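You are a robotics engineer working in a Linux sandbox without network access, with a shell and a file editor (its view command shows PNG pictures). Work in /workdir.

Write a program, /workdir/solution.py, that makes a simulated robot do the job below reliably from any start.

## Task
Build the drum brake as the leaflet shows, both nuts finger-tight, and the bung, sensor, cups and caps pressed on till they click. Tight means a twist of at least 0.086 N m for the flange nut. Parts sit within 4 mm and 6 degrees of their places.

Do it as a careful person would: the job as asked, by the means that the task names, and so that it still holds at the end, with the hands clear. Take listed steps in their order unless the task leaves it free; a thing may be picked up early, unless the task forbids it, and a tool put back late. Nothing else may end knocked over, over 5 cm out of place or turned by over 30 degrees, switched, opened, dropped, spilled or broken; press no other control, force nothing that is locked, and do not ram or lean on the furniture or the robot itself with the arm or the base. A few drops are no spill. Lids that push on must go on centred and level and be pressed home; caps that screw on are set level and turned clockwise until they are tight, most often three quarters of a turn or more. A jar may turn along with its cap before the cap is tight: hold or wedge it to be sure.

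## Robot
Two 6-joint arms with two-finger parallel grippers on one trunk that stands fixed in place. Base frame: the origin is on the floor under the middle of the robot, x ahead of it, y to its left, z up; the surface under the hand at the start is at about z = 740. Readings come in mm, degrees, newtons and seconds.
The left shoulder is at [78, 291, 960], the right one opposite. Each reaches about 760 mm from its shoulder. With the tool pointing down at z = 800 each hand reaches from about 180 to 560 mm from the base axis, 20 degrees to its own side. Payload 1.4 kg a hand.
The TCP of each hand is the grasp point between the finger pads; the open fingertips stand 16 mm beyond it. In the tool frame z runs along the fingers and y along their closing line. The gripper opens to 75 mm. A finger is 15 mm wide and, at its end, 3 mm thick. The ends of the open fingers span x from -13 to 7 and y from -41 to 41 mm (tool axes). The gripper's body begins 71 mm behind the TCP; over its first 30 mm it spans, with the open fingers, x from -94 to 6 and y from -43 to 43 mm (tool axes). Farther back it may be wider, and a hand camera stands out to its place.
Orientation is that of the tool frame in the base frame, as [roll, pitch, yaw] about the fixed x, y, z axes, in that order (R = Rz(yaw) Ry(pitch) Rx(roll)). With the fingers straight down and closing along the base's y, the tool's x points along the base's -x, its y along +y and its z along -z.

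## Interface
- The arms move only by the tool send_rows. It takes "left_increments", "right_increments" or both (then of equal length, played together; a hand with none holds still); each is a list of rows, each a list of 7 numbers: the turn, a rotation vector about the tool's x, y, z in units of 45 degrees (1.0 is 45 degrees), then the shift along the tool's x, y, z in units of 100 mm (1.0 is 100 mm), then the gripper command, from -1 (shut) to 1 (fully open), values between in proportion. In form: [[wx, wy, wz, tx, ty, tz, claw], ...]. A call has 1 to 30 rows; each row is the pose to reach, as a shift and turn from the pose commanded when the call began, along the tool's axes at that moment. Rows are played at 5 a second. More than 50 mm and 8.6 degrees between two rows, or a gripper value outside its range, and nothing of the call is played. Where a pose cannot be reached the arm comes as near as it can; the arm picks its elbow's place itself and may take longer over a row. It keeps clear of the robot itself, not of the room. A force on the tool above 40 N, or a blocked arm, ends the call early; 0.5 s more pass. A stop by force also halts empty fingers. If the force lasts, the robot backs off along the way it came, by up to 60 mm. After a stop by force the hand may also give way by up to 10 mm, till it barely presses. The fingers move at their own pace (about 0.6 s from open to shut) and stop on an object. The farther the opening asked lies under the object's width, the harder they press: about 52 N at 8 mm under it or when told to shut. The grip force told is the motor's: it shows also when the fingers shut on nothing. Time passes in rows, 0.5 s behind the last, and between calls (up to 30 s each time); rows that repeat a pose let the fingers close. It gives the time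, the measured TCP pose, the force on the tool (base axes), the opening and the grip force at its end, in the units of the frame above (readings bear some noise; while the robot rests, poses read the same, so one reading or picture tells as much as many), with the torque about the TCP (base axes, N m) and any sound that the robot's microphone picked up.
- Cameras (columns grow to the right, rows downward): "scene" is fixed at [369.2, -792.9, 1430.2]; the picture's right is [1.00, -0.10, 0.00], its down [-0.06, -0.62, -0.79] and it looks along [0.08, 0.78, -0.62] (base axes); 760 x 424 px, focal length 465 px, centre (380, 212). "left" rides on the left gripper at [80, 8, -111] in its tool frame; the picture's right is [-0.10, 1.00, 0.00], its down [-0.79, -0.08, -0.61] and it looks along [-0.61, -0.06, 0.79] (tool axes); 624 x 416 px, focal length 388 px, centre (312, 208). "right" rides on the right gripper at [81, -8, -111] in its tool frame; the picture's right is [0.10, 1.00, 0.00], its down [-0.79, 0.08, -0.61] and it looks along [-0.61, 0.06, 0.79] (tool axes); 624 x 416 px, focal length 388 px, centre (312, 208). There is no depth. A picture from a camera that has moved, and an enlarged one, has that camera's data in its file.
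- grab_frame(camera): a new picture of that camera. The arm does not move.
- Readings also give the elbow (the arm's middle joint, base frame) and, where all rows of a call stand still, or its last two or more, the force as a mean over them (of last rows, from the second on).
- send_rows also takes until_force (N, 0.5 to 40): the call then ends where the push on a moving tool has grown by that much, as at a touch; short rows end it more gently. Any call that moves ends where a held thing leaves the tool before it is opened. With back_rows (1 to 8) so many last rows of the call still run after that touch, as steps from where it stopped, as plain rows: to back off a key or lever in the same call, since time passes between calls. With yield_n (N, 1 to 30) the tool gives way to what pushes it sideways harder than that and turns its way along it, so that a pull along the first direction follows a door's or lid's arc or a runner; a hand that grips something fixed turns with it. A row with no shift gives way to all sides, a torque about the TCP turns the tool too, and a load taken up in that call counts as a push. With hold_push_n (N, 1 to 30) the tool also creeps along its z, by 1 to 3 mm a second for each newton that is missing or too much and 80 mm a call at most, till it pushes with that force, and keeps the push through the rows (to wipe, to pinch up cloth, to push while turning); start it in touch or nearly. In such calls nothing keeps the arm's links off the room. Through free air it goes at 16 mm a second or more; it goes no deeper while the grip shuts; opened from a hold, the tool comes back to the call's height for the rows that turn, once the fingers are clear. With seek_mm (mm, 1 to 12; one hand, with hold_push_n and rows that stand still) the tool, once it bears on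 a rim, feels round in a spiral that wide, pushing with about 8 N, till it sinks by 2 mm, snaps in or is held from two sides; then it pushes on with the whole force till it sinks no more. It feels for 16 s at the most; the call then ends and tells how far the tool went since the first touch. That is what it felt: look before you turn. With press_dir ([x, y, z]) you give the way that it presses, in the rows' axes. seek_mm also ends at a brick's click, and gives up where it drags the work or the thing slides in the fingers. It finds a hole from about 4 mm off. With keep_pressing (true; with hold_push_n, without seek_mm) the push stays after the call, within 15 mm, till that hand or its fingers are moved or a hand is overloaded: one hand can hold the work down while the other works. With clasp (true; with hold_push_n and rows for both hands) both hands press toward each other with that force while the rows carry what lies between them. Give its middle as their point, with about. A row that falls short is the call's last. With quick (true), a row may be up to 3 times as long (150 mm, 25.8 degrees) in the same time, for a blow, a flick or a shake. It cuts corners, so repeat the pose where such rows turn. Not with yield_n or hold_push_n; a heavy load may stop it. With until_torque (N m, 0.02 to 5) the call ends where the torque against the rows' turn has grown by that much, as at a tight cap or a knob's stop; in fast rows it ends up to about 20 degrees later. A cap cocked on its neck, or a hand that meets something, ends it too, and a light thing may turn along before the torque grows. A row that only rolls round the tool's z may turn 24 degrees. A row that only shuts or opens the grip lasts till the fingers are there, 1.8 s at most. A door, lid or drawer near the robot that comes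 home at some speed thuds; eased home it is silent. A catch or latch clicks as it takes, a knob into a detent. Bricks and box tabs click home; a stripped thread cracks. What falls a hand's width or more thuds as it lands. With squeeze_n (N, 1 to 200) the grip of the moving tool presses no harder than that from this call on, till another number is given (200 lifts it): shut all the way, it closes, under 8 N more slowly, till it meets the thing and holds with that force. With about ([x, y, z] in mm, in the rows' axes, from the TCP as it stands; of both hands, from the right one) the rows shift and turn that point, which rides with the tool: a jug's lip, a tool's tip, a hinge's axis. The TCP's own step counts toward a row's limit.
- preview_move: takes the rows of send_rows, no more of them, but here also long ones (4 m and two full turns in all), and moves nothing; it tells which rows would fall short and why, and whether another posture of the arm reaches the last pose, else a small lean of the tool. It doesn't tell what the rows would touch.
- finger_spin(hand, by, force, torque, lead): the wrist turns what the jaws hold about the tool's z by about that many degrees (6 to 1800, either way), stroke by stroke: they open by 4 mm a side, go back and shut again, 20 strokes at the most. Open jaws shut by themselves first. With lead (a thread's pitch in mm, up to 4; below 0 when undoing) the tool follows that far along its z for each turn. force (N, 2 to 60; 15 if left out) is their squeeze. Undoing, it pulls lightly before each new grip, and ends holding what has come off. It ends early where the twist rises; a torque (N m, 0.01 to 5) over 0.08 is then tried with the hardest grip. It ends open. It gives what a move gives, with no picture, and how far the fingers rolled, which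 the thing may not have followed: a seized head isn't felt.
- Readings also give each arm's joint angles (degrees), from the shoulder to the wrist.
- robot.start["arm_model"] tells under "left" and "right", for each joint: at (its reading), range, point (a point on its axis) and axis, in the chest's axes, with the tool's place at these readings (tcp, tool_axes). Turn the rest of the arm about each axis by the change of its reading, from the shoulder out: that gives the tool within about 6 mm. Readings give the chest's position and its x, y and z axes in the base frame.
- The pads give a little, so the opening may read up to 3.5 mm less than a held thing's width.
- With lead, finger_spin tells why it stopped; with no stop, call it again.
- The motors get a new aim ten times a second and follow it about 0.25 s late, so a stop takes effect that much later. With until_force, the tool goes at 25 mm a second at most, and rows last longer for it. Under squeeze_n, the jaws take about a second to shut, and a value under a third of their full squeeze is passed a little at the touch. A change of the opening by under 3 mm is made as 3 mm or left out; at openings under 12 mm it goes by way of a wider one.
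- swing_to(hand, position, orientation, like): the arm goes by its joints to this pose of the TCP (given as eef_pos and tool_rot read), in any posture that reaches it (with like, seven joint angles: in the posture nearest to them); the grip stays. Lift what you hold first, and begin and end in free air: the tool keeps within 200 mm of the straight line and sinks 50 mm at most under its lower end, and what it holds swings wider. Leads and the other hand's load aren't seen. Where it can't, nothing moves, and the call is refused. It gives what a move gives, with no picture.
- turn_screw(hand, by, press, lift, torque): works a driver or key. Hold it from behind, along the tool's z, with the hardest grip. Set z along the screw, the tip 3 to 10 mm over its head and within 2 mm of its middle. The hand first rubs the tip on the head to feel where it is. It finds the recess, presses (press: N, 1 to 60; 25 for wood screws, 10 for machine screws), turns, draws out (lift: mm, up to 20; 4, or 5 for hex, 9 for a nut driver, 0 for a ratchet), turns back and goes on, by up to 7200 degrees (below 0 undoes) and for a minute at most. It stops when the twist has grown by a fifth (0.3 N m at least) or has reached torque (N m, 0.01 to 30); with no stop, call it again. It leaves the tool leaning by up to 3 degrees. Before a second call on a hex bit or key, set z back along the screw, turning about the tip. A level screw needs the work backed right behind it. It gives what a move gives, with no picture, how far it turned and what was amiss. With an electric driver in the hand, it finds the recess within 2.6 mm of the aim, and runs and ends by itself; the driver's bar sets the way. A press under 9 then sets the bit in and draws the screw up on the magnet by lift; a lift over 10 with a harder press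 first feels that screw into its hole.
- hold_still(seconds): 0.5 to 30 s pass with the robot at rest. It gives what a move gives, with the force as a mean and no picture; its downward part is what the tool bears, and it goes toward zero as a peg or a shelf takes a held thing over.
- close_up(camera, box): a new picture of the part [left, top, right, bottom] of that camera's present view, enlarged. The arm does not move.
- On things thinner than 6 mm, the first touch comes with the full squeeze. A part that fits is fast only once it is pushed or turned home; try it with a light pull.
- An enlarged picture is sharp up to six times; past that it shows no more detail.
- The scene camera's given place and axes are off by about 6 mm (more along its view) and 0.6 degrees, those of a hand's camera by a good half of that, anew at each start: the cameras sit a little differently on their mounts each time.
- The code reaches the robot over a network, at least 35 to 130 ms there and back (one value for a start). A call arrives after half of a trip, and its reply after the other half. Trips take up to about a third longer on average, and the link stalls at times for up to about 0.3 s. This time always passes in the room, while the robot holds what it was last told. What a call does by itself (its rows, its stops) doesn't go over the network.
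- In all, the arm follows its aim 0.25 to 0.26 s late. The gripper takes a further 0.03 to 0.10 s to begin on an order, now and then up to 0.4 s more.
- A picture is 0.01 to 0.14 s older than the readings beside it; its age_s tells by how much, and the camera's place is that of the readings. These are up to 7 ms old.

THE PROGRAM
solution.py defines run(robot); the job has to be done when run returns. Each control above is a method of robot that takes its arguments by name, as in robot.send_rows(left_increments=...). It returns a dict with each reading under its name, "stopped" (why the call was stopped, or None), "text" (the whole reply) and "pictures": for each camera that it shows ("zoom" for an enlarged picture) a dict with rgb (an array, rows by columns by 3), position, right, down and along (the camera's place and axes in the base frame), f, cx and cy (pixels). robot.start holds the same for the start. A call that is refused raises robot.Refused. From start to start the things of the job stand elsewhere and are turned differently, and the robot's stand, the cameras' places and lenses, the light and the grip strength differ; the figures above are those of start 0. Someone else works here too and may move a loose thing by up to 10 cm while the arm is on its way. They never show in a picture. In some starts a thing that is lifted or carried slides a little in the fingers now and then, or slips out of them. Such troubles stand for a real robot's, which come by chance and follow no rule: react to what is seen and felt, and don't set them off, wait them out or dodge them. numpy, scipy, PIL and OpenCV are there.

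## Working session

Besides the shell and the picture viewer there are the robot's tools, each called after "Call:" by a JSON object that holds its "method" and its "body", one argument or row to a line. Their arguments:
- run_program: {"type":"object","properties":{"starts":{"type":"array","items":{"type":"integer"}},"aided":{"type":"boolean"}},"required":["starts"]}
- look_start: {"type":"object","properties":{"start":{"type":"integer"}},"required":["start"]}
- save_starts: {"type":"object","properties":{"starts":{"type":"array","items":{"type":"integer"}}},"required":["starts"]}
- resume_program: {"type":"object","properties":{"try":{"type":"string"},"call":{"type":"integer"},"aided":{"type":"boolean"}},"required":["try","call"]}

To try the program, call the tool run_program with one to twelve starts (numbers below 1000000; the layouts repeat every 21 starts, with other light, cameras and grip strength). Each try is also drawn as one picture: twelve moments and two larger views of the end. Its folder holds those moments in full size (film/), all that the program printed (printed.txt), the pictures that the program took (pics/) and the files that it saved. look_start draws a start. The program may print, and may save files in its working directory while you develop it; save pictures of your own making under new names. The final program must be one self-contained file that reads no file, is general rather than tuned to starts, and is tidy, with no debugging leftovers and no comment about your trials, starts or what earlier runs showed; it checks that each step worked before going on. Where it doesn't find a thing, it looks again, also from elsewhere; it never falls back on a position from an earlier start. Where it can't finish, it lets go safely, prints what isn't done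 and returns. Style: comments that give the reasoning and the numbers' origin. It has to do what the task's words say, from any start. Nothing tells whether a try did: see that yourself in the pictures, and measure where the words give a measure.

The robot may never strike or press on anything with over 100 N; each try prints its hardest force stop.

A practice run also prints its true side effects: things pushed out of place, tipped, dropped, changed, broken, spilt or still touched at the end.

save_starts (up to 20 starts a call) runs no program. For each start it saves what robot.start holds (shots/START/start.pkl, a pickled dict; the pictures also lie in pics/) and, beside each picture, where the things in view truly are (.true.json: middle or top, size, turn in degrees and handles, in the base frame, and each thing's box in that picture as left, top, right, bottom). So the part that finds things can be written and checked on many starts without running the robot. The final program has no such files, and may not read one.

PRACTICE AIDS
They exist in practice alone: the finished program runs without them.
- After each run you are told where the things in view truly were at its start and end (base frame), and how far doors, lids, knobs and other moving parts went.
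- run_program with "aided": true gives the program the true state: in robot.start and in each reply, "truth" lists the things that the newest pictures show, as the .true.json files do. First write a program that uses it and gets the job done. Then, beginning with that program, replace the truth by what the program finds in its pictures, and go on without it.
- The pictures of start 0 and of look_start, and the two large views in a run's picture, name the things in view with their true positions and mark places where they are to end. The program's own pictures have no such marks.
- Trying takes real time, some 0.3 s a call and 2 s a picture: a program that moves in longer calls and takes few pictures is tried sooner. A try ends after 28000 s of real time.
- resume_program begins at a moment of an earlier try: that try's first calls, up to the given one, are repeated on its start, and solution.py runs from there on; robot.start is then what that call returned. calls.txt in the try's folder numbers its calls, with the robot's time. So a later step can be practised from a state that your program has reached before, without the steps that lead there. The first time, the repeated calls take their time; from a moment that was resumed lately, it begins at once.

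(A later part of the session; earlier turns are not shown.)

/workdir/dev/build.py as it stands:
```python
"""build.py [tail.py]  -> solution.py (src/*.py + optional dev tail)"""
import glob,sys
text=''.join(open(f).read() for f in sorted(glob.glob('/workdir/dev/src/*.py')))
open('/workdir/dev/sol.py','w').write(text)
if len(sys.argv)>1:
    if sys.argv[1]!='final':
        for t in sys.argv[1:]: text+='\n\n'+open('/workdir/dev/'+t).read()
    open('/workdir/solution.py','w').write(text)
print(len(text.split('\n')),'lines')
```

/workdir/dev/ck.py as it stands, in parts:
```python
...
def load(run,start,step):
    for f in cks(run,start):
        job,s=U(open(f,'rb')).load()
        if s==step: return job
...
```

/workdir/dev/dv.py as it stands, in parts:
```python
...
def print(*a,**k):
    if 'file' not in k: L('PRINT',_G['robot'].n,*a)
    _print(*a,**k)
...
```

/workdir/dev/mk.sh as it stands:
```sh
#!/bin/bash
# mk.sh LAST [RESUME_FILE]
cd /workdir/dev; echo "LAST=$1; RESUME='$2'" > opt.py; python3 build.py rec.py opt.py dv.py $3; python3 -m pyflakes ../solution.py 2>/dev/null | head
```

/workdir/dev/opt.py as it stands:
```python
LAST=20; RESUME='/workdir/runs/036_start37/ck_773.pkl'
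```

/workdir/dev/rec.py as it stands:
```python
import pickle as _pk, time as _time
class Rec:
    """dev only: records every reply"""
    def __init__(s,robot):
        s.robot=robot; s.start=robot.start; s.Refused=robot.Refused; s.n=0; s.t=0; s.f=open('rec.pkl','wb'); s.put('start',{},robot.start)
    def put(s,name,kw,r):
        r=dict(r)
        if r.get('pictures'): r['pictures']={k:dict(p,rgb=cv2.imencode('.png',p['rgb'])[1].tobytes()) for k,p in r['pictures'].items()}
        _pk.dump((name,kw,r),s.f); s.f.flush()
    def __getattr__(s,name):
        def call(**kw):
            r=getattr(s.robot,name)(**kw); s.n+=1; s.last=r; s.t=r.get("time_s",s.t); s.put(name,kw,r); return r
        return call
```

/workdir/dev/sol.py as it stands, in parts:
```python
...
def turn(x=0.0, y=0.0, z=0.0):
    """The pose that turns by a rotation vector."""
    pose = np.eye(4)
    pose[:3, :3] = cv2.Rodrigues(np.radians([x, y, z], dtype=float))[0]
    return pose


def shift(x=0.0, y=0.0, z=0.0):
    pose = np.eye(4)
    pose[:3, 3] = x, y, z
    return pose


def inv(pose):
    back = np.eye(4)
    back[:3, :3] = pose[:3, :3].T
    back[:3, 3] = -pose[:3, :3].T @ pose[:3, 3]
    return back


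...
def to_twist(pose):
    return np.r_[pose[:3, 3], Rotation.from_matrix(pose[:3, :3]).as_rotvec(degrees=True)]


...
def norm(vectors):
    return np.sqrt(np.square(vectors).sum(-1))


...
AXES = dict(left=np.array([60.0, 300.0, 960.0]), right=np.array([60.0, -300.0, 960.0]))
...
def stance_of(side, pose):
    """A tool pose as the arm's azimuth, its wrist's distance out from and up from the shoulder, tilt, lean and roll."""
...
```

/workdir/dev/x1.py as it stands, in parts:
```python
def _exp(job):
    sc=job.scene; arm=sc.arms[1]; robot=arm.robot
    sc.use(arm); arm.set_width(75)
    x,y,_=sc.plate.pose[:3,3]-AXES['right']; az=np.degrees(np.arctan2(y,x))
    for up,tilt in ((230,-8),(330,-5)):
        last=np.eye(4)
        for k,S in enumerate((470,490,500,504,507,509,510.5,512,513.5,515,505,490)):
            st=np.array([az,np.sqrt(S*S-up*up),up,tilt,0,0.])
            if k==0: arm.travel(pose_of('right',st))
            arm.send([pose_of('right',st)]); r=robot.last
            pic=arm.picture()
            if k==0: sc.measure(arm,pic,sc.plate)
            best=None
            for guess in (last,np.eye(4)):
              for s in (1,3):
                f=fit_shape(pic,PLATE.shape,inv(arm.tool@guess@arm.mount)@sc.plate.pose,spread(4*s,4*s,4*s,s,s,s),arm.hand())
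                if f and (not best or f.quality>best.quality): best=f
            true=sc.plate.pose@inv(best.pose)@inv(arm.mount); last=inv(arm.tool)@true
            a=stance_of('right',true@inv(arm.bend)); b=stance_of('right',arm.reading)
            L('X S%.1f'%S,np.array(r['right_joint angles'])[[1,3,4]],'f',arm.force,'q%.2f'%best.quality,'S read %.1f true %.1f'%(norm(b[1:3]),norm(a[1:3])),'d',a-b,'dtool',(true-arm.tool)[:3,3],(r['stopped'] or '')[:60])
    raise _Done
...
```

```bash
cd /workdir/runs; grep '^X' $(ls -d 0*start37 | tail -1)/log.txt | cut -c1-230
```

```text
X S470.0 [36.3 63.4 83.1] f [-2.7 -1.9 -1.9] q0.55 S read 468.9 true 471.3 d [-1.7  6.4 -6.5 -5.1 -1.8 -0.6] dtool [ 1.3  0.6 -2.6] 
X S490.0 [36.8 62.8 83.1] f [-3.0 -1.8 -1.8] q0.56 S read 469.9 true 478.8 d [-2.2 11.8 -3.1 -6.0 -2.1  1.4] dtool [ 6.1 -2.7  2.0] 
X S500.0 [36.9 62.8 83.1] f [-3.0 -1.7 -1.8] q0.56 S read 470.0 true 479.1 d [-2.2 11.9 -2.7 -6.0 -2.1  1.4] dtool [ 6.3 -2.8  2.3] 
X S504.0 [36.9 62.9 83.1] f [-0.4 -0.1 -0.6] q0.55 S read 469.7 true 479.4 d [-2.2 12.5 -2.6 -6.1 -2.1  1.6] dtool [ 6.5 -2.9  3.2] 
X S507.0 [37.1 62.8 83.0] f [-3.0 -2.0 -2.2] q0.55 S read 469.6 true 477.8 d [-2.3 10.6 -2.4 -5.9 -1.9  1.8] dtool [ 6.0 -3.8  2.6] 
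X S509.0 [37.4 62.6 83.0] f [-2.9 -2.0 -2.6] q0.57 S read 470.5 true 482.2 d [-2.6 13.9 -1.2 -6.3 -1.8  2.7] dtool [ 8.6 -5.3  4.6] 
X S510.5 [37.4 62.7 83.0] f [-0.7 -0.2 -1.2] q0.54 S read 470.4 true 479.1 d [-2.2 11.0 -2.2 -5.9 -2.3  2.1] dtool [ 6.6 -4.2  3.1] 
X S512.0 [37.5 62.7 83.0] f [-3.0 -2.2 -1.9] q0.56 S read 470.2 true 479.5 d [-2.4 11.7 -2.0 -6.0 -2.2  2.5] dtool [ 7.5 -5.1  3.4] 
X S513.5 [37.9 62.2 83.0] f [-4.1 -2.3 -1.5] q0.56 S read 471.3 true 479.2 d [-2.2 10.5 -3.1 -5.8 -1.9  0.9] dtool [ 5.4 -2.6  2.0] 
X S515.0 [38.1 62.0 82.9] f [-2.8 -2.8 -2.2] q0.56 S read 471.4 true 478.3 d [-2.1 10.2 -4.3 -5.7 -2.2  1.3] dtool [ 5.7 -2.7  0.6] 
X S505.0 [38.1 62.0 82.9] f [-3.3 -2.0 -1.7] q0.56 S read 471.4 true 479.6 d [-2.2 10.7 -2.8 -5.8 -2.2  1.5] dtool [ 5.9 -3.2  2.4] 
X S490.0 [38.0 62.5 83.0] f [ 0.8  0.1 -0.1] q0.58 S read 470.6 true 473.7 d [-2.3  6.8 -6.4 -5.2 -1.8  1.1] dtool [ 4.3 -2.9 -2.2] 
X S470.0 [32.9 66.3 83.6] f [ 1.3  0.7 -0.3] q0.54 S read 463.2 true 474.5 d [-3.2 14.2 -1.6 -6.3 -1.9  3.0] dtool [ 9.1 -6.4  4.6] 
X S490.0 [32.4 66.7 83.6] f [ 1.8  0.5 -1.1] q0.58 S read 462.3 true 474.6 d [-3.1 14.9 -0.9 -6.4 -2.3  3.3] dtool [ 9.9 -7.0  5.5] 
X S500.0 [31.9 67.0 83.7] f [ 1.8  0.2 -1.1] q0.55 S read 461.7 true 475.0 d [-3.2 15.9 -0.5 -6.5 -2.1  3.5] dtool [10.5 -7.2  5.9] 
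X S504.0 [31.5 67.2 83.7] f [2.5 1.6 0.0] q0.56 S read 461.1 true 468.7 d [-2.0 10.9 -3.1 -5.9 -2.5  0.6] dtool [ 3.7 -0.8  2.4] 
X S507.0 [31.2 67.4 83.7] f [1.8 1.3 0.6] q0.56 S read 460.8 true 465.2 d [-1.5  8.7 -5.8 -5.5 -2.2 -0.9] dtool [ 0.9  2.4 -1.0] 
X S509.0 [30.9 67.6 83.8] f [-0.6  0.6 -1.3] q0.57 S read 460.4 true 471.1 d [-3.1 13.6 -1.4 -6.2 -2.1  3.2] dtool [ 9.3 -6.9  4.4] 
X S510.5 [30.0 68.4 83.8] f [ 2.3  1.4 -0.2] q0.57 S read 459.0 true 471.6 d [-2.8 14.6  0.5 -6.5 -2.2  2.6] dtool [ 8.2 -5.4  6.5] 
X S512.0 [29.9 68.4 83.9] f [ 1.4  1.1 -0.8] q0.57 S read 458.9 true 471.7 d [-3.0 15.6 -0.5 -6.5 -2.1  3.0] dtool [ 9.5 -6.2  5.7] 
X S513.5 [29.9 68.4 83.9] f [ 0.9  0.2 -0.9] q0.58 S read 458.9 true 470.6 d [-3.0 14.5 -0.9 -6.4 -2.0  2.6] dtool [ 8.5 -5.6  5.1] 
X S515.0 [29.9 68.3 83.9] f [-0.7 -0.3 -1.5] q0.54 S read 459.1 true 471.0 d [-3.2 14.4 -0.4 -6.3 -2.1  3.6] dtool [ 9.9 -7.6  5.5] 
X S505.0 [29.2 68.8 83.9] f [ 2.5  0.7 -0.2] q0.58 S read 458.0 true 471.7 d [-4.0 15.9  0.8 -6.5 -1.6  4.9] dtool [ 12.9 -11.1   6.8] 
X S490.0 [28.9 68.9 84.0] f [ 1.4  1.8 -0.5] q0.56 S read 457.7 true 471.1 d [-3.6 16.0  0.0 -6.5 -1.8  3.8] dtool [11.2 -8.2  6.0] 
```

```bash
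cd /workdir/dev; sed -i 's/((230,-8),(330,-5))/((140,13),)/; s/(470,490,500,504,507,509,510.5,512,513.5,515,505,490)/(450,470,490,500,504,506,508,509,510,511,512,513,514,515,505,490)/' x1.py; ./mk.sh 20 /workdir/runs/036_start37/ck_080.pkl x1.py
```

```text
2202 lines
```

Call:
{"method": "resume_program", "body": {
  "try": "036_start37",
  "call": 80
}}

```text
start 37: the program ran to its end; ended at 249 s after 34 calls; force stops 2, the hardest at 40 N; side effects: none; picture: runs/040_start37/film.png
truly, at the start (base frame, mm): wheel cylinder middle [441.0, 170.0, 757.0], turned -91.0 degrees; anchor block middle [354.0, 328.0, 749.0], turned -67.0 degrees; anchor cover plate middle [445.0, 377.0, 754.0], turned -99.0 degrees; leading brake shoe middle [571.0, 160.0, 756.0], turned -107.0 degrees; green hold-down spring middle [397.0, -269.0, 747.0], turned -114.0 degrees; trailing brake shoe middle [511.0, -116.0, 756.0], turned -72.0 degrees; green hold-down spring middle [548.0, -284.0, 747.0], turned -124.0 degrees; handbrake lever middle [592.0, 353.0, 760.0], turned -9.0 degrees; adjuster pawl middle [559.0, 360.0, 760.0], turned -9.0 degrees; adjuster strut middle [496.0, 368.0, 757.0], turned -99.0 degrees; red return spring middle [759.0, -254.0, 746.0], turned -117.0 degrees; blue return spring middle [594.0, -322.0, 746.0], turned -99.0 degrees; spring cup middle [341.0, -256.0, 744.0], turned -102.0 degrees; teal pivot cap middle [327.0, -133.0, 745.0], turned -111.0 degrees; flange nut middle [347.0, 157.0, 746.0], turned -119.0 degrees; spring cup middle [392.0, -360.0, 744.0], turned -61.0 degrees
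truly, at the end (base frame, mm): wheel cylinder middle [441.0, 170.0, 757.0], turned -91.0 degrees; anchor block middle [354.0, 328.0, 749.0], turned -67.0 degrees; anchor cover plate middle [445.0, 377.0, 754.0], turned -99.0 degrees; leading brake shoe middle [571.0, 160.0, 756.0], turned -107.0 degrees; green hold-down spring middle [397.0, -269.0, 747.0], turned -114.0 degrees; trailing brake shoe middle [511.0, -116.0, 756.0], turned -72.0 degrees; green hold-down spring middle [548.0, -284.0, 747.0], turned -124.0 degrees; handbrake lever middle [592.0, 353.0, 760.0], turned -9.0 degrees; adjuster pawl middle [559.0, 360.0, 760.0], turned -9.0 degrees; adjuster strut middle [496.0, 368.0, 757.0], turned -99.0 degrees; blue return spring middle [594.0, -322.0, 746.0], turned -99.0 degrees; spring cup middle [341.0, -256.0, 744.0], turned -102.0 degrees; teal pivot cap middle [327.0, -133.0, 745.0], turned -111.0 degrees; flange nut middle [347.0, 157.0, 746.0], turned -119.0 degrees; spring cup middle [392.0, -360.0, 744.0], turned -61.0 degrees; teal pivot cap middle [459.0, -207.0, 745.0], turned -64.0 degrees
```

```bash
cd /workdir/runs; grep '^X' $(ls -d 0*start37 | tail -1)/log.txt | cut -c1-230
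```

```text
X S450.0 [43.0 72.9 50.8] f [-2.5 -1.9  0.2] q0.71 S read 449.4 true 452.2 d [-1.1  4.8 -6.0 -6.0 -2.3 -0.9] dtool [0.2 0.1 0.2] 
X S470.0 [48.6 62.9 55.1] f [-2.4 -3.3 -0.2] q0.74 S read 470.1 true 471.6 d [-1.2  3.6 -6.7 -5.8 -2.2 -0.8] dtool [ 0.7 -0.7 -0.1] 
X S490.0 [55.1 50.9 60.5] f [-3.4 -2.4 -0.9] q0.75 S read 489.6 true 490.1 d [-1.3  2.8 -7.4 -5.8 -2.1 -0.8] dtool [ 0.6 -1.5 -0.4] 
X S500.0 [59.4 42.9 64.2] f [-3.3 -2.8 -0.1] q0.75 S read 500.2 true 498.9 d [-1.4  1.0 -8.0 -5.7 -2.2 -0.8] dtool [-0.1 -2.5 -0.7] 
X S504.0 [61.4 39.1 66.1] f [-1.5 -2.4 -0.4] q0.75 S read 503.8 true 501.6 d [-1.4  0.0 -8.5 -5.8 -2.1 -0.6] dtool [-1.1 -3.3 -1.1] 
X S506.0 [62.4 37.2 66.9] f [-3.7 -2.6 -0.8] q0.75 S read 505.8 true 502.5 d [-1.4 -1.1 -8.5 -5.7 -2.1 -0.7] dtool [-1.7 -3.7 -1.0] 
X S508.0 [63.6 34.6 68.1] f [-3.9 -2.9  0.7] q0.74 S read 507.8 true 502.9 d [-1.4 -2.6 -9.0 -5.7 -2.1 -0.6] dtool [-2.9 -4.5 -1.4] 
X S509.0 [64.2 33.5 68.8] f [-2.9 -2.9  0.2] q0.74 S read 509.0 true 502.9 d [-1.3 -3.7 -9.1 -5.7 -2.2 -0.7] dtool [-3.7 -4.9 -1.6] 
X S510.0 [65.2 31.6 69.6] f [-3.8 -2.4  0.1] q0.75 S read 510.2 true 502.6 d [-1.4 -5.2 -9.6 -5.8 -2.1 -0.7] dtool [-5.2 -5.7 -2.0] 
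X S511.0 [65.2 31.6 69.6] f [-3.8 -2.0 -0.9] q0.75 S read 510.2 true 502.6 d [-1.4 -5.2 -9.6 -5.8 -2.1 -0.7] dtool [-5.2 -5.7 -2.0] 
X S512.0 [66.7 29.4 71.3] f [ 3.9  2.3 -0.3] q0.73 S read 512.1 true 501.1 d [ -1.4  -8.2 -11.6  -5.8  -2.1  -0.7] dtool [-8.0 -7.3 -3.9] 
X S513.0 [66.9 28.3 71.3] f [-3.6 -2.6 -0.4] q0.75 S read 512.5 true 499.9 d [ -1.4 -10.0 -10.9  -5.7  -2.2  -0.7] dtool [-9.2 -7.8 -3.2] 
X S514.0 [68.4 28.6 71.2] f [ 3.1  2.2 -0.2] q0.74 S read 512.2 true 499.4 d [ -1.4 -11.8  -5.5  -4.1  -2.2  -0.7] dtool [-4.8 -5.0  1.8] stopped in row 3 (right hand): the force on the tool passed 
X S515.0 [69.9 28.1 70.7] f [-0.8 -0.7 -2.6] q0.72 S read 512.5 true 498.9 d [ -1.3 -10.4 -15.8  -6.4  -2.0  -0.7] dtool [-11.7  -9.4  -7.8] stopped in row 3 (right hand): the force on the tool passed 
X S505.0 [61.2 38.5 66.6] f [4.8 2.2 0.8] q0.75 S read 504.4 true 503.0 d [-1.3 -3.5  6.6 -2.3 -2.2 -0.6] dtool [ 8.3  3.3 14.5] 
X S490.0 [54.7 50.8 60.7] f [3.8 1.4 0.9] q0.74 S read 490.2 true 490.3 d [-1.2  2.6 -8.2 -5.9 -2.2 -0.7] dtool [ 0.1 -1.4 -0.5] 
```

```bash
cd /workdir/dev; cat replay.py; echo ------; cat rp.py; echo -----; cat build.py; nproc; free -g | head -2
```

```text
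"""replay.py RUN START: re-executes a run's own solution on its recorded replies; saves every measure to /tmp/meas_RUN_START.pkl"""
import sys,os,glob,pickle,types,tempfile,numpy as np
from rp import records,dec
run,start=int(sys.argv[1]),int(sys.argv[2]); R=records(run,start); d=glob.glob('/workdir/runs/%03d_start%d'%(run,start))[0]
os.chdir(tempfile.mkdtemp())
class Done(BaseException): pass
class Rb:
    start=dec(R[0][2]); i=0
    class Refused(Exception): pass
    def __getattr__(s,name):
        def call(**k):
            s.i+=1
            if s.i>=len(R): raise Done
            assert R[s.i][0]==name,(s.i,name,R[s.i][0]); return dec(R[s.i][2])
        return call
m=types.ModuleType('solution'); sys.modules['solution']=m
exec(compile(open(d+'/solution.py').read(),'s','exec'),m.__dict__)
out=[]; rb=Rb(); f=m.Scene.measure
def g(s,arm,pic,thing,*a,**k):
    before=m.inv(arm.camera)@thing.place; slope=thing.slope()-m.carry(m.inv(thing.place)@arm.tool)@arm.slope(); cov=slope@s.belief.cov@slope.T
    q=f(s,arm,pic,thing,*a,**k)
    out.append(dict(n=m._G['robot'].n,i=rb.i,kind=thing.kind.name,before=before,cov=cov,pose=m.inv(arm.camera)@thing.place,camera=arm.camera,white=arm.white,mount=arm.mount,width=arm.width,q=q,held=bool(thing.holder),
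       others=[(t.kind.name,m.inv(arm.camera)@t.place) for t in s.things if t is not thing]))
    return q
m.Scene.measure=g
try: m.run(rb)
except Done: pass
pickle.dump(out,open('/tmp/meas_%d_%d.pkl'%(run,start),'wb')); print(len(out),'measures')
------
"""replay helpers"""
from sol import *
import pickle,glob,u,time
np.set_printoptions(suppress=True,precision=2,linewidth=200)
def records(run,start):
    out=[]
    with open(glob.glob('/workdir/runs/%03d_start%d/rec.pkl'%(run,start))[0],'rb') as f:
        while True:
            try: out.append(pickle.load(f))
            except Exception: break
    return out
def dec(r):
    r=dict(r)
    if r.get('pictures'): r['pictures']={k:dict(p,rgb=cv2.imdecode(np.frombuffer(p['rgb'],np.uint8),1)) for k,p in r['pictures'].items()}
    return r
def draw(pic,shape,pose,others=None,img=None,col=(255,0,255),scale=1,gamma=.7,most=400):
    if img is None:
        img=(255*(pic.rgb/255.)**gamma).astype(np.uint8)
        if scale!=1: img=cv2.resize(img,None,fx=scale,fy=scale,interpolation=cv2.INTER_CUBIC)
    e=Edges(pic,shape,pose,others,most)
    for x,y in np.round((e.pixels+.5)*scale-.5).astype(int): img[y,x]=col
    return img
K={k.name:k for k in STEPS+[TRAY,PLATE]}
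def measures(run,start,kind=None):
    R=records(run,start)
    for m in pickle.load(open('/tmp/meas_%d_%d.pkl'%(run,start),'rb')):
        if kind and m['kind']!=kind: continue
        m['pic']=Picture(next(iter(dec(R[m['i']][2])['pictures'].values())),m['white'])
        m['hand']=hand_shape(round(m['width'],1)).at(inv(m['mount']))
        m['around']=m['hand']+sum(K[n].shape.plain().at(p) for n,p in m['others'] if norm(p[:3,3]-m['pose'][:3,3])<170) if m['others'] and any(norm(p[:3,3]-m['pose'][:3,3])<170 for n,p in m['others']) else m['hand']
        yield m
-----
"""build.py [tail.py]  -> solution.py (src/*.py + optional dev tail)"""
import glob,sys
text=''.join(open(f).read() for f in sorted(glob.glob('/workdir/dev/src/*.py')))
open('/workdir/dev/sol.py','w').write(text)
if len(sys.argv)>1:
    if sys.argv[1]!='final':
        for t in sys.argv[1:]: text+='\n\n'+open('/workdir/dev/'+t).read()
    open('/workdir/solution.py','w').write(text)
print(len(text.split('\n')),'lines')
2
               total        used        free      shared  buff/cache   available
Mem:               3           0           3           0           0           3
```

```bash
cd /workdir/dev; sed -i 's/held=bool(thing.holder),/held=bool(thing.holder),side=arm.side,reading=arm.reading,force=arm.force,bend=arm.bend,/' replay.py; (for s in 33 36 28; do timeout 560 python3 replay.py 36 $s; done > /tmp/r1.txt 2>&1 &) ; (for s in 37 27 32; do timeout 560 python3 replay.py 36 $s; done > /tmp/r2.txt 2>&1 &) ; sleep 420; cat /tmp/r1.txt /tmp/r2.txt
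```

```text
trailing shoe: it has slipped out of the fingers
cover plate: the fingers didn't get hold of it
flange nut: the fingers have ridden up on it
flange nut: the fingers have ridden up on it
flange nut: the fingers have ridden up on it
flange nut: the fingers have ridden up on it
spring cup: it isn't where it was seen
pawl: it isn't where it was seen
The brake is built.
564 measures
flange nut: it isn't where it was seen
red spring: it isn't where it was seen
red spring: it isn't where it was seen
red spring: it isn't where it was seen
red spring: it isn't where it was seen
red spring: it isn't where it was seen
red spring: it isn't where it was seen
red spring: something is in the fingers' way
red spring: there is no way to take it
red spring: there is no way to take it
red spring: it isn't where it was seen
red spring: there is no way to take it
Stopped: the red spring couldn't be fitted.
Not fitted: red spring, blue spring, pivot cap, pivot cap.
452 measures
```

```bash
cd /workdir/dev; cat > em.py <<'E'
from rp import *
import sys
P=shift(535,40,768)
def data(run,s,side):
    out=[]
    for m in pickle.load(open('/tmp/meas_%d_%d.pkl'%(run,s),'rb')):
        if m['kind']=='backing plate' and m['q']>0.66 and m['side']==side and norm(m['force'])<7:
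            out.append((m['reading'],P@inv(m['pose'])@inv(m['mount']),m['n']))
    return out
if __name__=='__main__':
  for s in map(int,sys.argv[1:]):
    for side in AXES:
        D=data(36,s,side); print(s,side,len(D)); last=None
        for r,t,n in D:
            a,b=stance_of(side,r),stance_of(side,t)
            if last is None or np.abs((a-last)/(8,25,25,8,10,20)).max()>1:
                last=a; e=(t-r)[:3,3]; print('  %4d'%n,np.round(a),'dstance',np.round(b-a,1),'dTCP(rad,tan,z)',np.round(e@turn(z=a[0])[:3,:3],1),'tool',np.round(to_twist(inv(r)@t),1))
E
python3 em.py 33 37 | cut -c1-200
```

```text
33 left 92
    13 [-37. 406. 233.  -0.  -0.  -0.] dstance [ 1.9 20.  -1.8 -6.6  0.6 -2.2] dTCP(rad,tan,z) [-7.4 15.8  4.9] tool [ 7.6 15.7 -5.  -0.3  6.6  0.3]
    15 [-30. 467. 180.  11.   0.  51.] dstance [ 1.  17.5 -5.3 -7.2  0.5 -1.5] dTCP(rad,tan,z) [-13.2  11.1  -6.2] tool [ 0.4 18.   3.5 -5.9  4.2  0.5]
    17 [-39. 422. 161.  19.  16. -30.] dstance [ 1.7 15.3 -5.  -6.1 -0.2 -2. ] dTCP(rad,tan,z) [-10.6  14.8  -7.2] tool [17.3  5.4  7.5  3.   5.6  2.1]
    51 [-39. 426. 186.   2.  -1.   1.] dstance [ 1.6 16.4 -3.9 -6.3  0.9 -2. ] dTCP(rad,tan,z) [-10.2  15.5   1.6] tool [ 9.9 15.6 -2.1 -0.8  6.3  0.3]
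    63 [ -6. 432. 180.  -3.  -1.   1.] dstance [ 0.5 24.3 -3.3 -6.3  0.3 -0.8] dTCP(rad,tan,z) [-1.4  4.8  4.6] tool [ 1.6  4.7 -4.6 -0.3  6.3  0.3]
    67 [ -5. 451. 191.   7.  -0.   0.] dstance [-0.  23.2 -4.1 -6.6  0.2 -0.6] dTCP(rad,tan,z) [-4.6  1.  -0.6] tool [ 4.7  1.   0.1 -0.2  6.6  0.6]
    71 [ -5. 435. 180.  21.  -0.  -0.] dstance [-0.1 23.7 -4.7 -6.7  0.1 -0.3] dTCP(rad,tan,z) [-4.7 -0.6 -8.1] tool [ 7.3 -0.6  5.9 -0.   6.7  0.4]
    93 [-28. 458. 119.  18.  -0.  -2.] dstance [ 1.  18.5 -4.3 -6.8  0.5 -1.2] dTCP(rad,tan,z) [-10.4  11.5  -6.5] tool [12.3 11.1  2.9 -0.5  6.8  0.1]
   103 [-29. 459.  89.  18.  -0.  -1.] dstance [ 1.  19.3 -3.6 -7.   0.2 -1.2] dTCP(rad,tan,z) [-10.5  10.5  -5.9] tool [12.  10.2  2.3 -0.3  7.   0.2]
   106 [-29. 457. 133.  19.  -0.  -1.] dstance [ 1.1 19.5 -4.9 -7.   0.3 -1.3] dTCP(rad,tan,z) [-10.5  11.3  -7.4] tool [12.5 11.   3.6 -0.3  7.1  0.2]
   117 [-33. 463. 105.  24.   0.   3.] dstance [ 1.2 17.4 -4.  -6.9 -0.1 -1.4] dTCP(rad,tan,z) [-11.7  11.8  -8.9] tool [13.5 12.6  3.6 -0.6  6.9  0.3]
   140 [-39. 463. 130.   7.  -1. -50.] dstance [ 1.5 16.  -4.6 -6.7  0.3 -1.8] dTCP(rad,tan,z) [-12.2  14.1  -3.1] tool [18.8 -0.7  1.3  5.   4.5  0.2]
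   186 [-20. 480.  73.  24.  -9. 110.] dstance [ 0.8 21.1 -3.2 -8.   0.2 -1.2] dTCP(rad,tan,z) [ -8.5   8.1 -16.5] tool [-14.2  10.2  10.2  -7.2  -3.   -0.8]
   212 [-19. 469. 121.  19.   3.  11.] dstance [ 0.5 20.9 -5.3 -7.2  0.3 -0.8] dTCP(rad,tan,z) [-9.7  5.8 -7.9] tool [10.5  7.7  4.7 -1.7  7.   0.7]
   222 [-20. 466.  94.  19.   3.  11.] dstance [ 0.7 20.9 -4.  -6.8  0.2 -0.8] dTCP(rad,tan,z) [-8.2  7.9 -6.8] tool [ 8.4  9.5  4.1 -1.7  6.7  0.5]
   226 [-19. 469. 140.  20.   3.  11.] dstance [ 0.5 21.  -4.7 -7.   0.3 -0.8] dTCP(rad,tan,z) [-8.8  6.4 -7.7] tool [ 9.5  8.1  4.6 -1.7  6.8  0.6]
   306 [-34. 432. 120.  16.   6.  33.] dstance [ 1.3 19.5 -4.3 -7.1  0.3 -1.5] dTCP(rad,tan,z) [-11.2  12.4  -6.6] tool [ 4.  16.9  4.3 -4.3  5.7  1. ]
   318 [-34. 430.  95.  17.   6.  34.] dstance [ 1.4 18.7 -3.9 -6.9  0.2 -1.6] dTCP(rad,tan,z) [-11.2  13.   -6.4] tool [ 3.4 17.5  4.2 -4.2  5.5  1. ]
   323 [-34. 431. 141.  17.   6.  34.] dstance [ 1.2 19.2 -4.6 -7.   0.3 -1.7] dTCP(rad,tan,z) [-11.2  11.9  -7.1] tool [ 4.2 16.7  4.7 -4.3  5.6  1.2]
   336 [-32. 456. 131.  11.   0.  17.] dstance [ 1.1 18.7 -4.  -6.9  0.5 -1.6] dTCP(rad,tan,z) [-10.8  11.8  -2.6] tool [ 7.2 14.5  0.7 -2.5  6.4  0.5]
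   419 [-29. 461.  97.   6.  -1.  43.] dstance [ 1.4 20.2 -4.4 -7.   0.6 -1.5] dTCP(rad,tan,z) [-9.4 13.9 -2.1] tool [-2.6 16.7  0.9 -5.2  4.7  0. ]
   446 [-38. 453. 129.  14.  -3. -27.] dstance [ 1.6 15.9 -4.3 -6.7  0.2 -1.8] dTCP(rad,tan,z) [-12.7  15.5  -4.9] tool [19.2  7.7  0.8  2.7  6.1 -0.2]
   467 [-31. 461. 121.   7.  -0.  66.] dstance [ 1.2 20.2 -5.1 -7.4  0.8 -1.5] dTCP(rad,tan,z) [-11.   13.4  -4.9] tool [-7.7 15.9  3.5 -7.1  2.2  0.3]
   571 [-23. 464. 125.  12. -11. -67.] dstance [ 1.2 19.9 -3.9 -7.2 -0.2 -1.3] dTCP(rad,tan,z) [-10.1  10.8  -6. ] tool [14.9 -5.6  1.6  6.2  2.6 -1.4]
   576 [-23. 466.  99.  11. -11. -67.] dstance [ 1.2 19.9 -3.7 -7.1  0.  -1.1] dTCP(rad,tan,z) [-9.8 10.6 -5.6] tool [14.4 -5.6  1.5  6.2  2.7 -1.4]
   580 [-23. 468. 143.  11. -11. -67.] dstance [ 1.1 20.1 -4.9 -7.3  0.1 -1.1] dTCP(rad,tan,z) [-10.4  10.2  -6.8] tool [14.5 -6.5  2.6  6.3  2.8 -1.3]
   635 [-23. 458. 133.  18.  -6. -24.] dstance [ 0.9 20.1 -3.7 -6.9  0.2 -1.1] dTCP(rad,tan,z) [-8.9  8.9 -6.3] tool [13.3  4.1  2.4  2.5  6.3 -0.4]
   637 [-23. 465. 123.  12. -11. -67.] dstance [ 0.9 19.8 -3.7 -7.1  0.  -1.1] dTCP(rad,tan,z) [-9.7  8.5 -5.9] tool [12.5 -6.3  2.1  6.2  2.8 -1.1]
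   672 [-23. 463. 153.  12. -11. -67.] dstance [ 1.  20.  -4.6 -7.1  0.1 -1.1] dTCP(rad,tan,z) [-10.    9.4  -6.7] tool [13.6 -6.3  2.7  6.2  2.8 -1.2]
   762 [-22. 477.  97.  20. -11. -37.] dstance [ 0.8 18.4 -2.9 -7.   0.1 -1. ] dTCP(rad,tan,z) [-10.6   8.7  -7.4] tool [15.5 -0.3  1.6  3.8  5.5 -1.1]
   774 [-44. 468. 184.   6.  -0.   0.] dstance [ 1.7 13.6 -2.5 -6.6  0.7 -2.1] dTCP(rad,tan,z) [-14.4  17.5   1.5] tool [14.1 17.5 -2.9 -0.7  6.6  0.3]
   776 [-44. 436. 175.  -7.  -1.   0.] dstance [ 1.9 16.5 -3.6 -6.7  1.2 -2.2] dTCP(rad,tan,z) [-10.2  17.6   6.7] tool [10.9 17.6 -5.5 -0.7  6.7  0.4]
   778 [-44. 464. 192.  12.  -0.  -0.] dstance [ 1.6 14.  -4.4 -7.2  0.6 -2. ] dTCP(rad,tan,z) [-16.8  16.4  -3.4] tool [17.2 16.3 -0.2 -0.7  7.2  0.5]
   780 [-38. 430. 183.   2.  -1.  -1.] dstance [ 1.6 18.  -3.7 -6.8  1.  -2. ] dTCP(rad,tan,z) [-10.6  15.5   2.4] tool [10.7 15.4 -2.9 -0.8  6.8  0.4]
   845 [-34. 479.  87.  36.   4.   6.] dstance [ 1.2 15.1 -5.6 -6.8 -0.4 -1.3] dTCP(rad,tan,z) [-12.3  12.1 -16.4] tool [18.3 13.5  7.1 -0.9  6.8  0.7]
   848 [-34. 481. 136.  36.   4.   6.] dstance [ 1.1 15.2 -6.1 -7.  -0.3 -1.2] dTCP(rad,tan,z) [-12.8  11.  -17.5] tool [19.5 12.6  7.3 -0.9  7.   0.8]
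   859 [-36. 459. 100.  27.  11. -57.] dstance [ 1.3 14.5 -4.3 -6.3 -0.7 -1.6] dTCP(rad,tan,z) [-10.1  11.5 -12.3] tool [16.5 -6.6  8.4  5.5  3.3  1.5]
   866 [-36. 459.  75.  28.  11. -56.] dstance [ 1.4 14.4 -4.9 -6.2 -0.8 -1.6] dTCP(rad,tan,z) [ -9.9  12.5 -13.5] tool [17.6 -6.4  9.3  5.4  3.3  1.4]
   871 [-36. 459. 118.  28.  11. -56.] dstance [ 1.5 15.  -5.9 -6.4 -0.7 -1.6] dTCP(rad,tan,z) [-10.2  13.2 -14.6] tool [18.4 -6.8 10.4  5.5  3.5  1.4]
   903 [-30. 472. 117.  32.  15.  27.] dstance [ 1.  17.3 -5.6 -6.6 -0.3 -1.3] dTCP(rad,tan,z) [-10.1  10.3 -15.1] tool [11.1 14.7  9.8 -3.1  5.9  2.1]
   910 [-29. 476.  89.  32.  13.  27.] dstance [ 0.8 17.2 -4.4 -6.6 -0.2 -1.3] dTCP(rad,tan,z) [-10.2   8.7 -14. ] tool [11.2 13.6  8.2 -3.1  5.9  2.1]
   914 [-30. 474. 131.  32.  13.  27.] dstance [ 1.  17.9 -5.9 -6.9 -0.3 -1.2] dTCP(rad,tan,z) [-10.6  10.2 -15.8] tool [11.8 15.2  9.8 -3.2  6.1  1.9]
   943 [-33. 448. 124.  16.   6.  32.] dstance [ 1.3 19.  -4.  -6.9  0.6 -1.6] dTCP(rad,tan,z) [-11.1  14.2  -6. ] tool [ 3.  18.3  4.1 -4.4  5.5  1. ]
   951 [-33. 449.  97.  17.   5.  31.] dstance [ 1.2 19.2 -3.7 -7.   0.5 -1.7] dTCP(rad,tan,z) [-11.   12.9  -6. ] tool [ 3.8 17.2  3.6 -4.2  5.7  1.1]
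   954 [-33. 450. 137.  17.   4.  32.] dstance [ 1.3 19.7 -4.9 -7.2  0.4 -1.6] dTCP(rad,tan,z) [-11.4  13.8  -7.2] tool [ 4.  18.3  4.7 -4.3  5.9  0.9]
   965 [-20. 462. 120.  29. -11. -24.] dstance [ 0.9 20.3 -4.  -7.1 -0.1 -1.1] dTCP(rad,tan,z) [ -8.4   9.1 -12.4] tool [16.3  4.   4.9  2.6  6.3 -1. ]
   972 [-24. 480. 113.  23.  18.  52.] dstance [ 0.5 19.6 -3.9 -7.   0.1 -1. ] dTCP(rad,tan,z) [-10.3   5.9 -10.7] tool [ 5.5 13.1  7.4 -5.5  4.1  2.7]
   981 [-24. 478. 144.  23.  18.  51.] dstance [ 0.7 20.3 -5.4 -7.2  0.2 -0.9] dTCP(rad,tan,z) [-10.3   7.5 -12.4] tool [ 5.3 14.2  9.2 -5.7  4.1  2.5]
  1008 [-32. 481. 131.  40.   1.   2.] dstance [ 1.  15.7 -5.8 -7.4 -0.4 -1.1] dTCP(rad,tan,z) [-12.7  10.4 -19.4] tool [21.7 11.2  6.9 -0.4  7.4  0.3]
33 right 25
    20 [ 35. 449. 218.  10.   0.   1.] dstance [ 0.8 -8.9  5.6  3.5  0.7  2.2] dTCP(rad,tan,z) [5.9 7.3 5.9] tool [-7.   7.2 -4.7 -0.7 -3.5 -3.1]
    22 [ 33. 465. 158.  13.   1. -51.] dstance [  1.1 -10.8   5.1   3.2  -0.3   2. ] dTCP(rad,tan,z) [0.6 8.2 6.3] tool [ 5.2  6.7 -6.  -2.4 -2.1 -3.1]
    24 [ 43. 466. 145.  14. -19.  27.] dstance [  0.8 -11.1   4.2   3.3   0.8   2.1] dTCP(rad,tan,z) [3.9 7.6 5.3] tool [-7.2  2.8 -6.4  0.7 -3.5 -1.7]
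    26 [ 40. 443. 172.  -4.  -1.  -3.] dstance [  1.1 -11.5   4.7   3.9   0.6   1.8] dTCP(rad,tan,z) [4.5 8.5 1.2] tool [-4.   8.7 -1.7 -0.7 -3.9 -2.8]
    30 [ 14. 389. 156. -19.  -1.  -3.] dstance [  0.8 -12.5   6.4   4.1   1.    1.8] dTCP(rad,tan,z) [ 3.   5.6 -1.5] tool [-3.   5.8  0.4 -0.9 -4.1 -2.6]
    38 [  9. 422. 172.  -9.  -1.  -2.] dstance [  0.4 -14.5   6.    4.1   0.8   2.2] dTCP(rad,tan,z) [1.9 2.9 0.8] tool [-1.7  3.  -1.2 -0.8 -4.  -2.5]
    42 [  7. 438. 179.   1.  -1.  -2.] dstance [  0.5 -15.7   5.3   3.9   0.6   2.3] dTCP(rad,tan,z) [0.9 3.6 3. ] tool [-0.7  3.6 -3.  -0.7 -3.9 -2.8]
    46 [  6. 451. 170.  11.  -1.  -2.] dstance [  0.4 -17.2   4.3   4.    0.5   2.3] dTCP(rad,tan,z) [-0.1  3.   5.1] tool [-0.8  2.9 -5.  -0.6 -4.  -2.7]
   240 [ 17. 466. 172.   6.  -0.  -2.] dstance [  0.3 -15.6   4.5   3.7   0.6   2.4] dTCP(rad,tan,z) [0.1 2.3 3.8] tool [-0.3  2.3 -3.7 -0.7 -3.7 -2.7]
   258 [ 29. 480. 127.  11. -12. -39.] dstance [  1.1 -13.2   3.8   3.2  -0.    1.9] dTCP(rad,tan,z) [-0.6  8.1  4.8] tool [ 4.1  5.6 -6.4 -2.2 -2.5 -2.2]
   270 [ 29. 482.  86.  12. -13. -39.] dstance [  1.  -14.9   4.2   3.5  -0.    1.9] dTCP(rad,tan,z) [-1.1  7.7  5.6] tool [ 3.9  4.9 -7.2 -2.4 -2.7 -2.1]
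   274 [ 28. 481. 131.  13. -13. -39.] dstance [  1.  -14.3   2.9   3.4  -0.    2. ] dTCP(rad,tan,z) [-0.9  7.6  4.5] tool [ 4.   5.  -6.1 -2.3 -2.6 -2.2]
   594 [ 30. 465. 121.  21. -14. -32.] dstance [  0.9 -15.8   3.4   3.7  -0.1   2. ] dTCP(rad,tan,z) [-1.2  7.1  7.3] tool [ 1.4  5.1 -8.7 -2.2 -3.1 -1.9]
   598 [ 25. 480. 102.  15.  20.  43.] dstance [  0.4 -15.5   3.6   4.    0.7   2.3] dTCP(rad,tan,z) [2.  4.7 6.8] tool [-7.2  2.2 -4.1  1.9 -3.2 -4.1]
   696 [ 31. 481. 118.  17. -20. -45.] dstance [  1.2 -13.6   3.2   3.   -0.4   1.6] dTCP(rad,tan,z) [-1.5  9.1  5.8] tool [ 4.4  4.8 -8.7 -2.2 -2.3 -1.7]
   700 [ 26. 472.  95.  20.  13.  28.] dstance [  0.5 -17.7   2.8   4.3   0.4   2.1] dTCP(rad,tan,z) [0.9 4.6 7. ] tool [-5.6  3.8 -5.   1.4 -3.9 -3.6]
   707 [ 26. 473. 132.  19.  14.  28.] dstance [  0.5 -16.7   2.5   4.1   0.4   2.2] dTCP(rad,tan,z) [1.  4.3 6.3] tool [-5.2  3.4 -4.4  1.4 -3.7 -3.6]
37 left 67
     3 [-30. 416. 220.  10.  -0.  -1.] dstance [-0.7 -2.7  2.2  0.5  1.7  2.5] dTCP(rad,tan,z) [-0.5 -2.2  2.2] tool [ 0.1 -2.2 -2.3 -1.6 -0.5 -1.9]
     5 [-28. 455. 170.   9.  -1.  50.] dstance [-0.5 -2.3  1.8  0.2  1.8  2.4] dTCP(rad,tan,z) [ 0.  -0.6  1. ] tool [ 0.4 -0.6 -1.  -0.9 -1.5 -1.9]
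     7 [-37. 442. 155.  12.  16. -31.] dstance [-0.4 -1.9 -0.   0.2  1.4  2.4] dTCP(rad,tan,z) [-1.9 -0.7  1. ] tool [ 1.2 -1.1 -1.5 -1.3  0.4 -2.2]
    41 [-35. 442. 178.  -5.  -1.  -3.] dstance [-0.3 -2.   2.   0.7  1.3  2.3] dTCP(rad,tan,z) [ 0.9 -0.3  1.2] tool [-0.8 -0.3 -1.2 -1.4 -0.7 -1.9]
    53 [ -3. 410. 176.  -6.  -1.  -3.] dstance [-0.4 -2.5  3.5  0.9  1.   2.5] dTCP(rad,tan,z) [ 1.3 -1.5  2.4] tool [-1.1 -1.6 -2.5 -1.1 -0.9 -2.1]
    57 [ -2. 459. 179.  -0.  -1.  -3.] dstance [-0.6 -2.6  3.   0.9  1.2  2.6] dTCP(rad,tan,z) [ 1.1 -3.2  2.3] tool [-1.3 -3.2 -2.2 -1.2 -0.9 -1.9]
    61 [ -1. 442. 170.  14.  -1.  -3.] dstance [-0.7 -3.3  1.7  0.7  1.3  2.8] dTCP(rad,tan,z) [-0.4 -3.9  1.9] tool [-0.3 -3.9 -1.9 -1.1 -0.7 -2.1]
    69 [-14. 464. 194.   9.  -2.  -3.] dstance [-0.4 -2.6  1.7  0.5  1.2  2.5] dTCP(rad,tan,z) [-0.7 -1.7  1.7] tool [ 0.3 -1.7 -1.7 -1.2 -0.4 -2.1]
    94 [-27. 461. 116.  16.  -6. -19.] dstance [-0.2 -3.4  1.3  0.6  1.5  2.3] dTCP(rad,tan,z) [-1.6  0.8  1.5] tool [ 1.3  0.2 -1.9 -1.6 -0.1 -2. ]
   111 [-27. 464.  86.  15.  -3.  -6.] dstance [-0.3 -2.5  2.2  0.4  1.6  2.3] dTCP(rad,tan,z) [-0.9  0.7  2.3] tool [ 0.3  0.5 -2.5 -1.6 -0.3 -2.1]
   118 [-27. 464. 125.  15.  -3.  -6.] dstance [-0.3 -2.   0.8  0.2  1.7  2.4] dTCP(rad,tan,z) [-1.3  0.3  0.8] tool [ 1.   0.1 -1.1 -1.6 -0.1 -2.1]
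   129 [-32. 467.  98.  20.  -1.  -0.] dstance [-0.3 -2.6  0.9  0.3  1.5  2.3] dTCP(rad,tan,z) [-1.1 -0.4  1.2] tool [ 0.7 -0.5 -1.5 -1.3 -0.4 -2. ]
   156 [-36. 471. 126.   2.  -5. -56.] dstance [-0.2 -2.1  1.5  0.4  0.9  2.1] dTCP(rad,tan,z) [-1.6  0.2  1.8] tool [ 0.9 -1.3 -1.9 -0.8  0.5 -1.9]
   179 [-17. 497.  72.  16. -16. 105.] dstance [-0.1  0.4  1.8 -0.6  1.   1.9] dTCP(rad,tan,z) [-0.2  1.9 -0. ] tool [-1.8 -0.2 -0.5 -0.3 -1.1 -2. ]
   203 [-20. 446. 131.  13.   6.  25.] dstance [-0.6 -1.1  2.3  0.1  1.6  2.6] dTCP(rad,tan,z) [ 0.  -1.7  2.3] tool [ 0.1 -1.6 -2.4 -1.3 -0.8 -2. ]
   210 [-20. 446.  89.  14.   6.  25.] dstance [-0.4 -1.7  2.9  0.2  1.6  2.5] dTCP(rad,tan,z) [ 0.1 -0.3  3. ] tool [-0.7 -0.4 -2.9 -1.3 -0.9 -2.1]
   214 [-20. 447. 130.  15.   6.  25.] dstance [-0.3 -1.4  1.5  0.1  1.6  2.4] dTCP(rad,tan,z) [-0.2  0.1  1.6] tool [-0.3  0.1 -1.5 -1.3 -0.8 -2.1]
   251 [-35. 465. 123.   4.  -7. -56.] dstance [-0.  -3.2  1.5  0.6  1.2  2.4] dTCP(rad,tan,z) [-2.   2.3  1.8] tool [ 2.7 -0.4 -2.1 -1.2  0.6 -2.3]
   272 [-31. 456. 130.   8.  -1.  -1.] dstance [-0.4 -2.   0.9  0.4  1.9  2.5] dTCP(rad,tan,z) [-0.2  0.4  0.8] tool [ 0.1  0.4 -0.8 -1.8 -0.4 -2.1]
   274 [-30. 454. 114.   7.   2.  28.] dstance [-0.7 -0.9  1.2  0.1  1.9  2.5] dTCP(rad,tan,z) [ 0.3 -1.3  0.8] tool [ 0.2 -1.3 -0.8 -1.6 -1.  -1.9]
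   284 [-30. 454. 147.   8.   2.  28.] dstance [-0.5 -0.4  0.3 -0.   1.8  2.6] dTCP(rad,tan,z) [ 0.4 -0.7 -0.1] tool [ 0.  -0.8  0.1 -1.5 -0.9 -2.1]
   286 [-26. 461. 121.   1.  -1.  64.] dstance [-0.4  0.4  1.9 -0.1  1.8  2.4] dTCP(rad,tan,z) [1.6 0.7 0.7] tool [-1.3 -1.2 -0.7 -0.8 -1.6 -2. ]
   368 [-35. 457. 130.   9.  -7. -32.] dstance [-0.2 -3.4  0.5  0.7  1.7  2.3] dTCP(rad,tan,z) [-1.5  1.4  0.7] tool [ 1.8  0.4 -1.1 -1.8  0.3 -2. ]
   458 [-38. 497.  96.  -1.  -1. -47.] dstance [-0.5 -2.7 -0.2  0.9  1.5  2.6] dTCP(rad,tan,z) [-0.2 -1.5  0.1] tool [-0.9 -1.1 -0.  -1.7  0.5 -2.1]
   574 [-21. 486. 117.   6. -11. -56.] dstance [-0.1 -4.3  1.2  0.8  1.2  2.6] dTCP(rad,tan,z) [-2.4  1.7  1.3] tool [ 2.3 -1.1 -1.9 -1.4  0.5 -2.4]
   652 [-20. 480. 144.   8. -14. -56.] dstance [-0.3 -3.6  0.8  0.7  1.3  2.5] dTCP(rad,tan,z) [-2.4  0.4  0.9] tool [ 1.3 -1.8 -1.2 -1.2  0.7 -2.1]
   693 [-22. 478. 121.  20.  -4.  -9.] dstance [-0.2 -3.7  1.2  0.5  1.3  2.5] dTCP(rad,tan,z) [-1.7  0.2  1.6] tool [ 1.  -0.2 -2.  -1.3 -0.3 -2.2]
   702 [-22. 483.  92.  19.  -4. -10.] dstance [-0.1 -3.6  2.1  0.4  1.7  2.4] dTCP(rad,tan,z) [-2.1  1.6  2.3] tool [ 1.4  1.1 -3.  -1.6 -0.2 -2.2]
   705 [-22. 484. 136.  20.  -4. -10.] dstance [-0.2 -3.   0.6  0.4  1.5  2.4] dTCP(rad,tan,z) [-1.7  0.7  0.8] tool [ 1.4  0.4 -1.4 -1.5 -0.1 -2.2]
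   761 [-22. 470.  99.  14.  -4. 110.] dstance [-0.2 -0.8  2.6 -0.3  1.1  2.2] dTCP(rad,tan,z) [-0.3  1.8  1.7] tool [-1.5 -0.7 -1.9  0.1 -1.1 -2. ]
   768 [-22. 470.  73.  14.  -5. 111.] dstance [-0.1 -1.1  2.9 -0.2  1.3  2. ] dTCP(rad,tan,z) [-0.3  3.6  1.8] tool [-3.2 -1.4 -2.1  0.3 -1.3 -2. ]
   773 [-22. 470. 115.  15.  -5. 111.] dstance [-0.1 -0.7  1.5 -0.4  1.5  2.1] dTCP(rad,tan,z) [-0.5  3.7  0. ] tool [-3.6 -0.8 -0.5  0.2 -1.5 -2. ]
37 right 28
    10 [ 34. 429. 205.  15.   0.   1.] dstance [-0.7 17.8 -5.2 -5.2 -2.   0.7] dTCP(rad,tan,z) [ -4.4 -12.3  -6.1] tool [  6.1 -12.2   4.6   2.    5.2   0. ]
    12 [ 36. 449. 167.  20.   1. -48.] dstance [-1.2 15.5 -4.8 -5.2 -1.5  1. ] dTCP(rad,tan,z) [ -5.8 -15.7  -9.6] tool [ -6.  -17.    6.7   5.1   2.1   0.2]
    14 [ 43. 467. 163.  19. -14.  34.] dstance [-1.  14.6 -5.2 -5.2 -2.   0.7] dTCP(rad,tan,z) [ -7.7 -14.8  -5.3] tool [15.2 -6.3  6.  -1.1  5.6 -1.1]
    16 [ 41. 454. 180.   0.   2.   2.] dstance [-0.9 17.  -5.3 -5.3 -2.4  1. ] dTCP(rad,tan,z) [ -5.2 -14.8  -0.3] tool [  5.6 -14.6  -0.2   2.2   5.4  -0. ]
    20 [ 14. 365. 162. -10.   2.   2.] dstance [-0.6 24.7 -2.2 -5.3 -2.2  0.7] dTCP(rad,tan,z) [ 4.  -9.9  6.7] tool [-2.4 -9.7 -7.7  1.9  5.4 -0.1]
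    28 [ 10. 438. 174.  -4.   2.   1.] dstance [-0.2 24.3 -2.4 -5.4 -1.6  0.3] dTCP(rad,tan,z) [ 2.4 -6.6  4.3] tool [-1.9 -6.5 -4.7  1.4  5.4  0. ]
    32 [  9. 457. 183.   6.   2.   1.] dstance [ 0.2 23.1 -3.1 -5.6 -1.5 -0. ] dTCP(rad,tan,z) [-0.7 -2.6 -0.1] tool [ 0.8 -2.6 -0.1  1.4  5.7 -0.1]
    74 [ 22. 434. 199.  11.   2.   1.] dstance [-0.5 21.3 -2.9 -5.6 -1.5  0.3] dTCP(rad,tan,z) [-2.7 -8.5 -2.1] tool [ 3.3 -8.5  1.3  1.5  5.7  0.3]
   227 [ 29. 461. 137.  17.  -8. -36.] dstance [-0.6 18.4 -4.  -5.4 -1.4  0.4] dTCP(rad,tan,z) [-4.9 -9.9 -6.6] tool [ -0.  -11.3   6.2   4.4   3.5  -0.6]
   234 [ 29. 459.  95.  18.  -8. -36.] dstance [-0.5 17.8 -3.  -5.3 -1.6  0.4] dTCP(rad,tan,z) [-4.6 -9.  -5.9] tool [  0.1 -10.4   5.4   4.5   3.3  -0.7]
   239 [ 29. 460. 139.  19.  -8. -36.] dstance [-0.6 18.3 -4.5 -5.4 -1.6  0.4] dTCP(rad,tan,z) [ -4.9 -10.   -7.9] tool [  0.4 -11.6   7.2   4.6   3.4  -0.7]
   603 [ 28. 478. 125.  19.  14.  45.] dstance [-0.3 18.9 -3.4 -6.  -2.1  0.3] dTCP(rad,tan,z) [-6.3 -9.2 -7.4] tool [13.1 -1.3  2.6 -2.5  5.7  1.4]
   609 [ 28. 480.  99.  18.  14.  45.] dstance [-0.3 18.5 -4.8 -6.  -2.1  0.3] dTCP(rad,tan,z) [-6.5 -9.3 -8.5] tool [13.7 -1.2  3.6 -2.5  5.6  1.3]
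   663 [ 30. 465. 133.  24.  -7. -27.] dstance [-0.6 17.7 -3.2 -5.5 -1.6  0.1] dTCP(rad,tan,z) [ -5.2 -10.1  -7.9] tool [  2.9 -12.    6.3   4.1   4.1  -0.3]
   665 [ 27. 475. 120.  19.  16.  45.] dstance [-0.3 18.6 -3.1 -5.9 -2.2  0.2] dTCP(rad,tan,z) [-6.1 -9.  -7.7] tool [13.  -1.2  2.5 -2.4  5.6  1.6]
   681 [ 28. 478. 154.  20.  17.  45.] dstance [-0.3 18.5 -4.1 -6.2 -2.2  0.2] dTCP(rad,tan,z) [-7.5 -9.8 -9. ] tool [14.9 -0.7  2.9 -2.6  5.8  1.8]
   738 [ 30. 473. 121.  31.   2.  -0.] dstance [-0.3 17.3 -3.3 -5.5 -2.2 -0. ] dTCP(rad,tan,z) [ -5.2  -9.8 -10.7] tool [  9.9 -10.1   6.1   2.4   5.5   0.4]
   745 [ 30. 478.  91.  30.   1.  -0.] dstance [-0.4 17.  -2.  -5.7 -1.8  0.3] dTCP(rad,tan,z) [-6.2 -9.8 -8.9] tool [ 9.9 -9.9  4.4  2.   5.7  0.2]
   750 [ 30. 478. 140.  31.   1.   0.] dstance [-0.4 17.5 -3.5 -5.9 -1.7  0.3] dTCP(rad,tan,z) [ -6.6  -9.4 -11. ] tool [11.3 -9.5  5.9  1.9  5.9  0.1]
```

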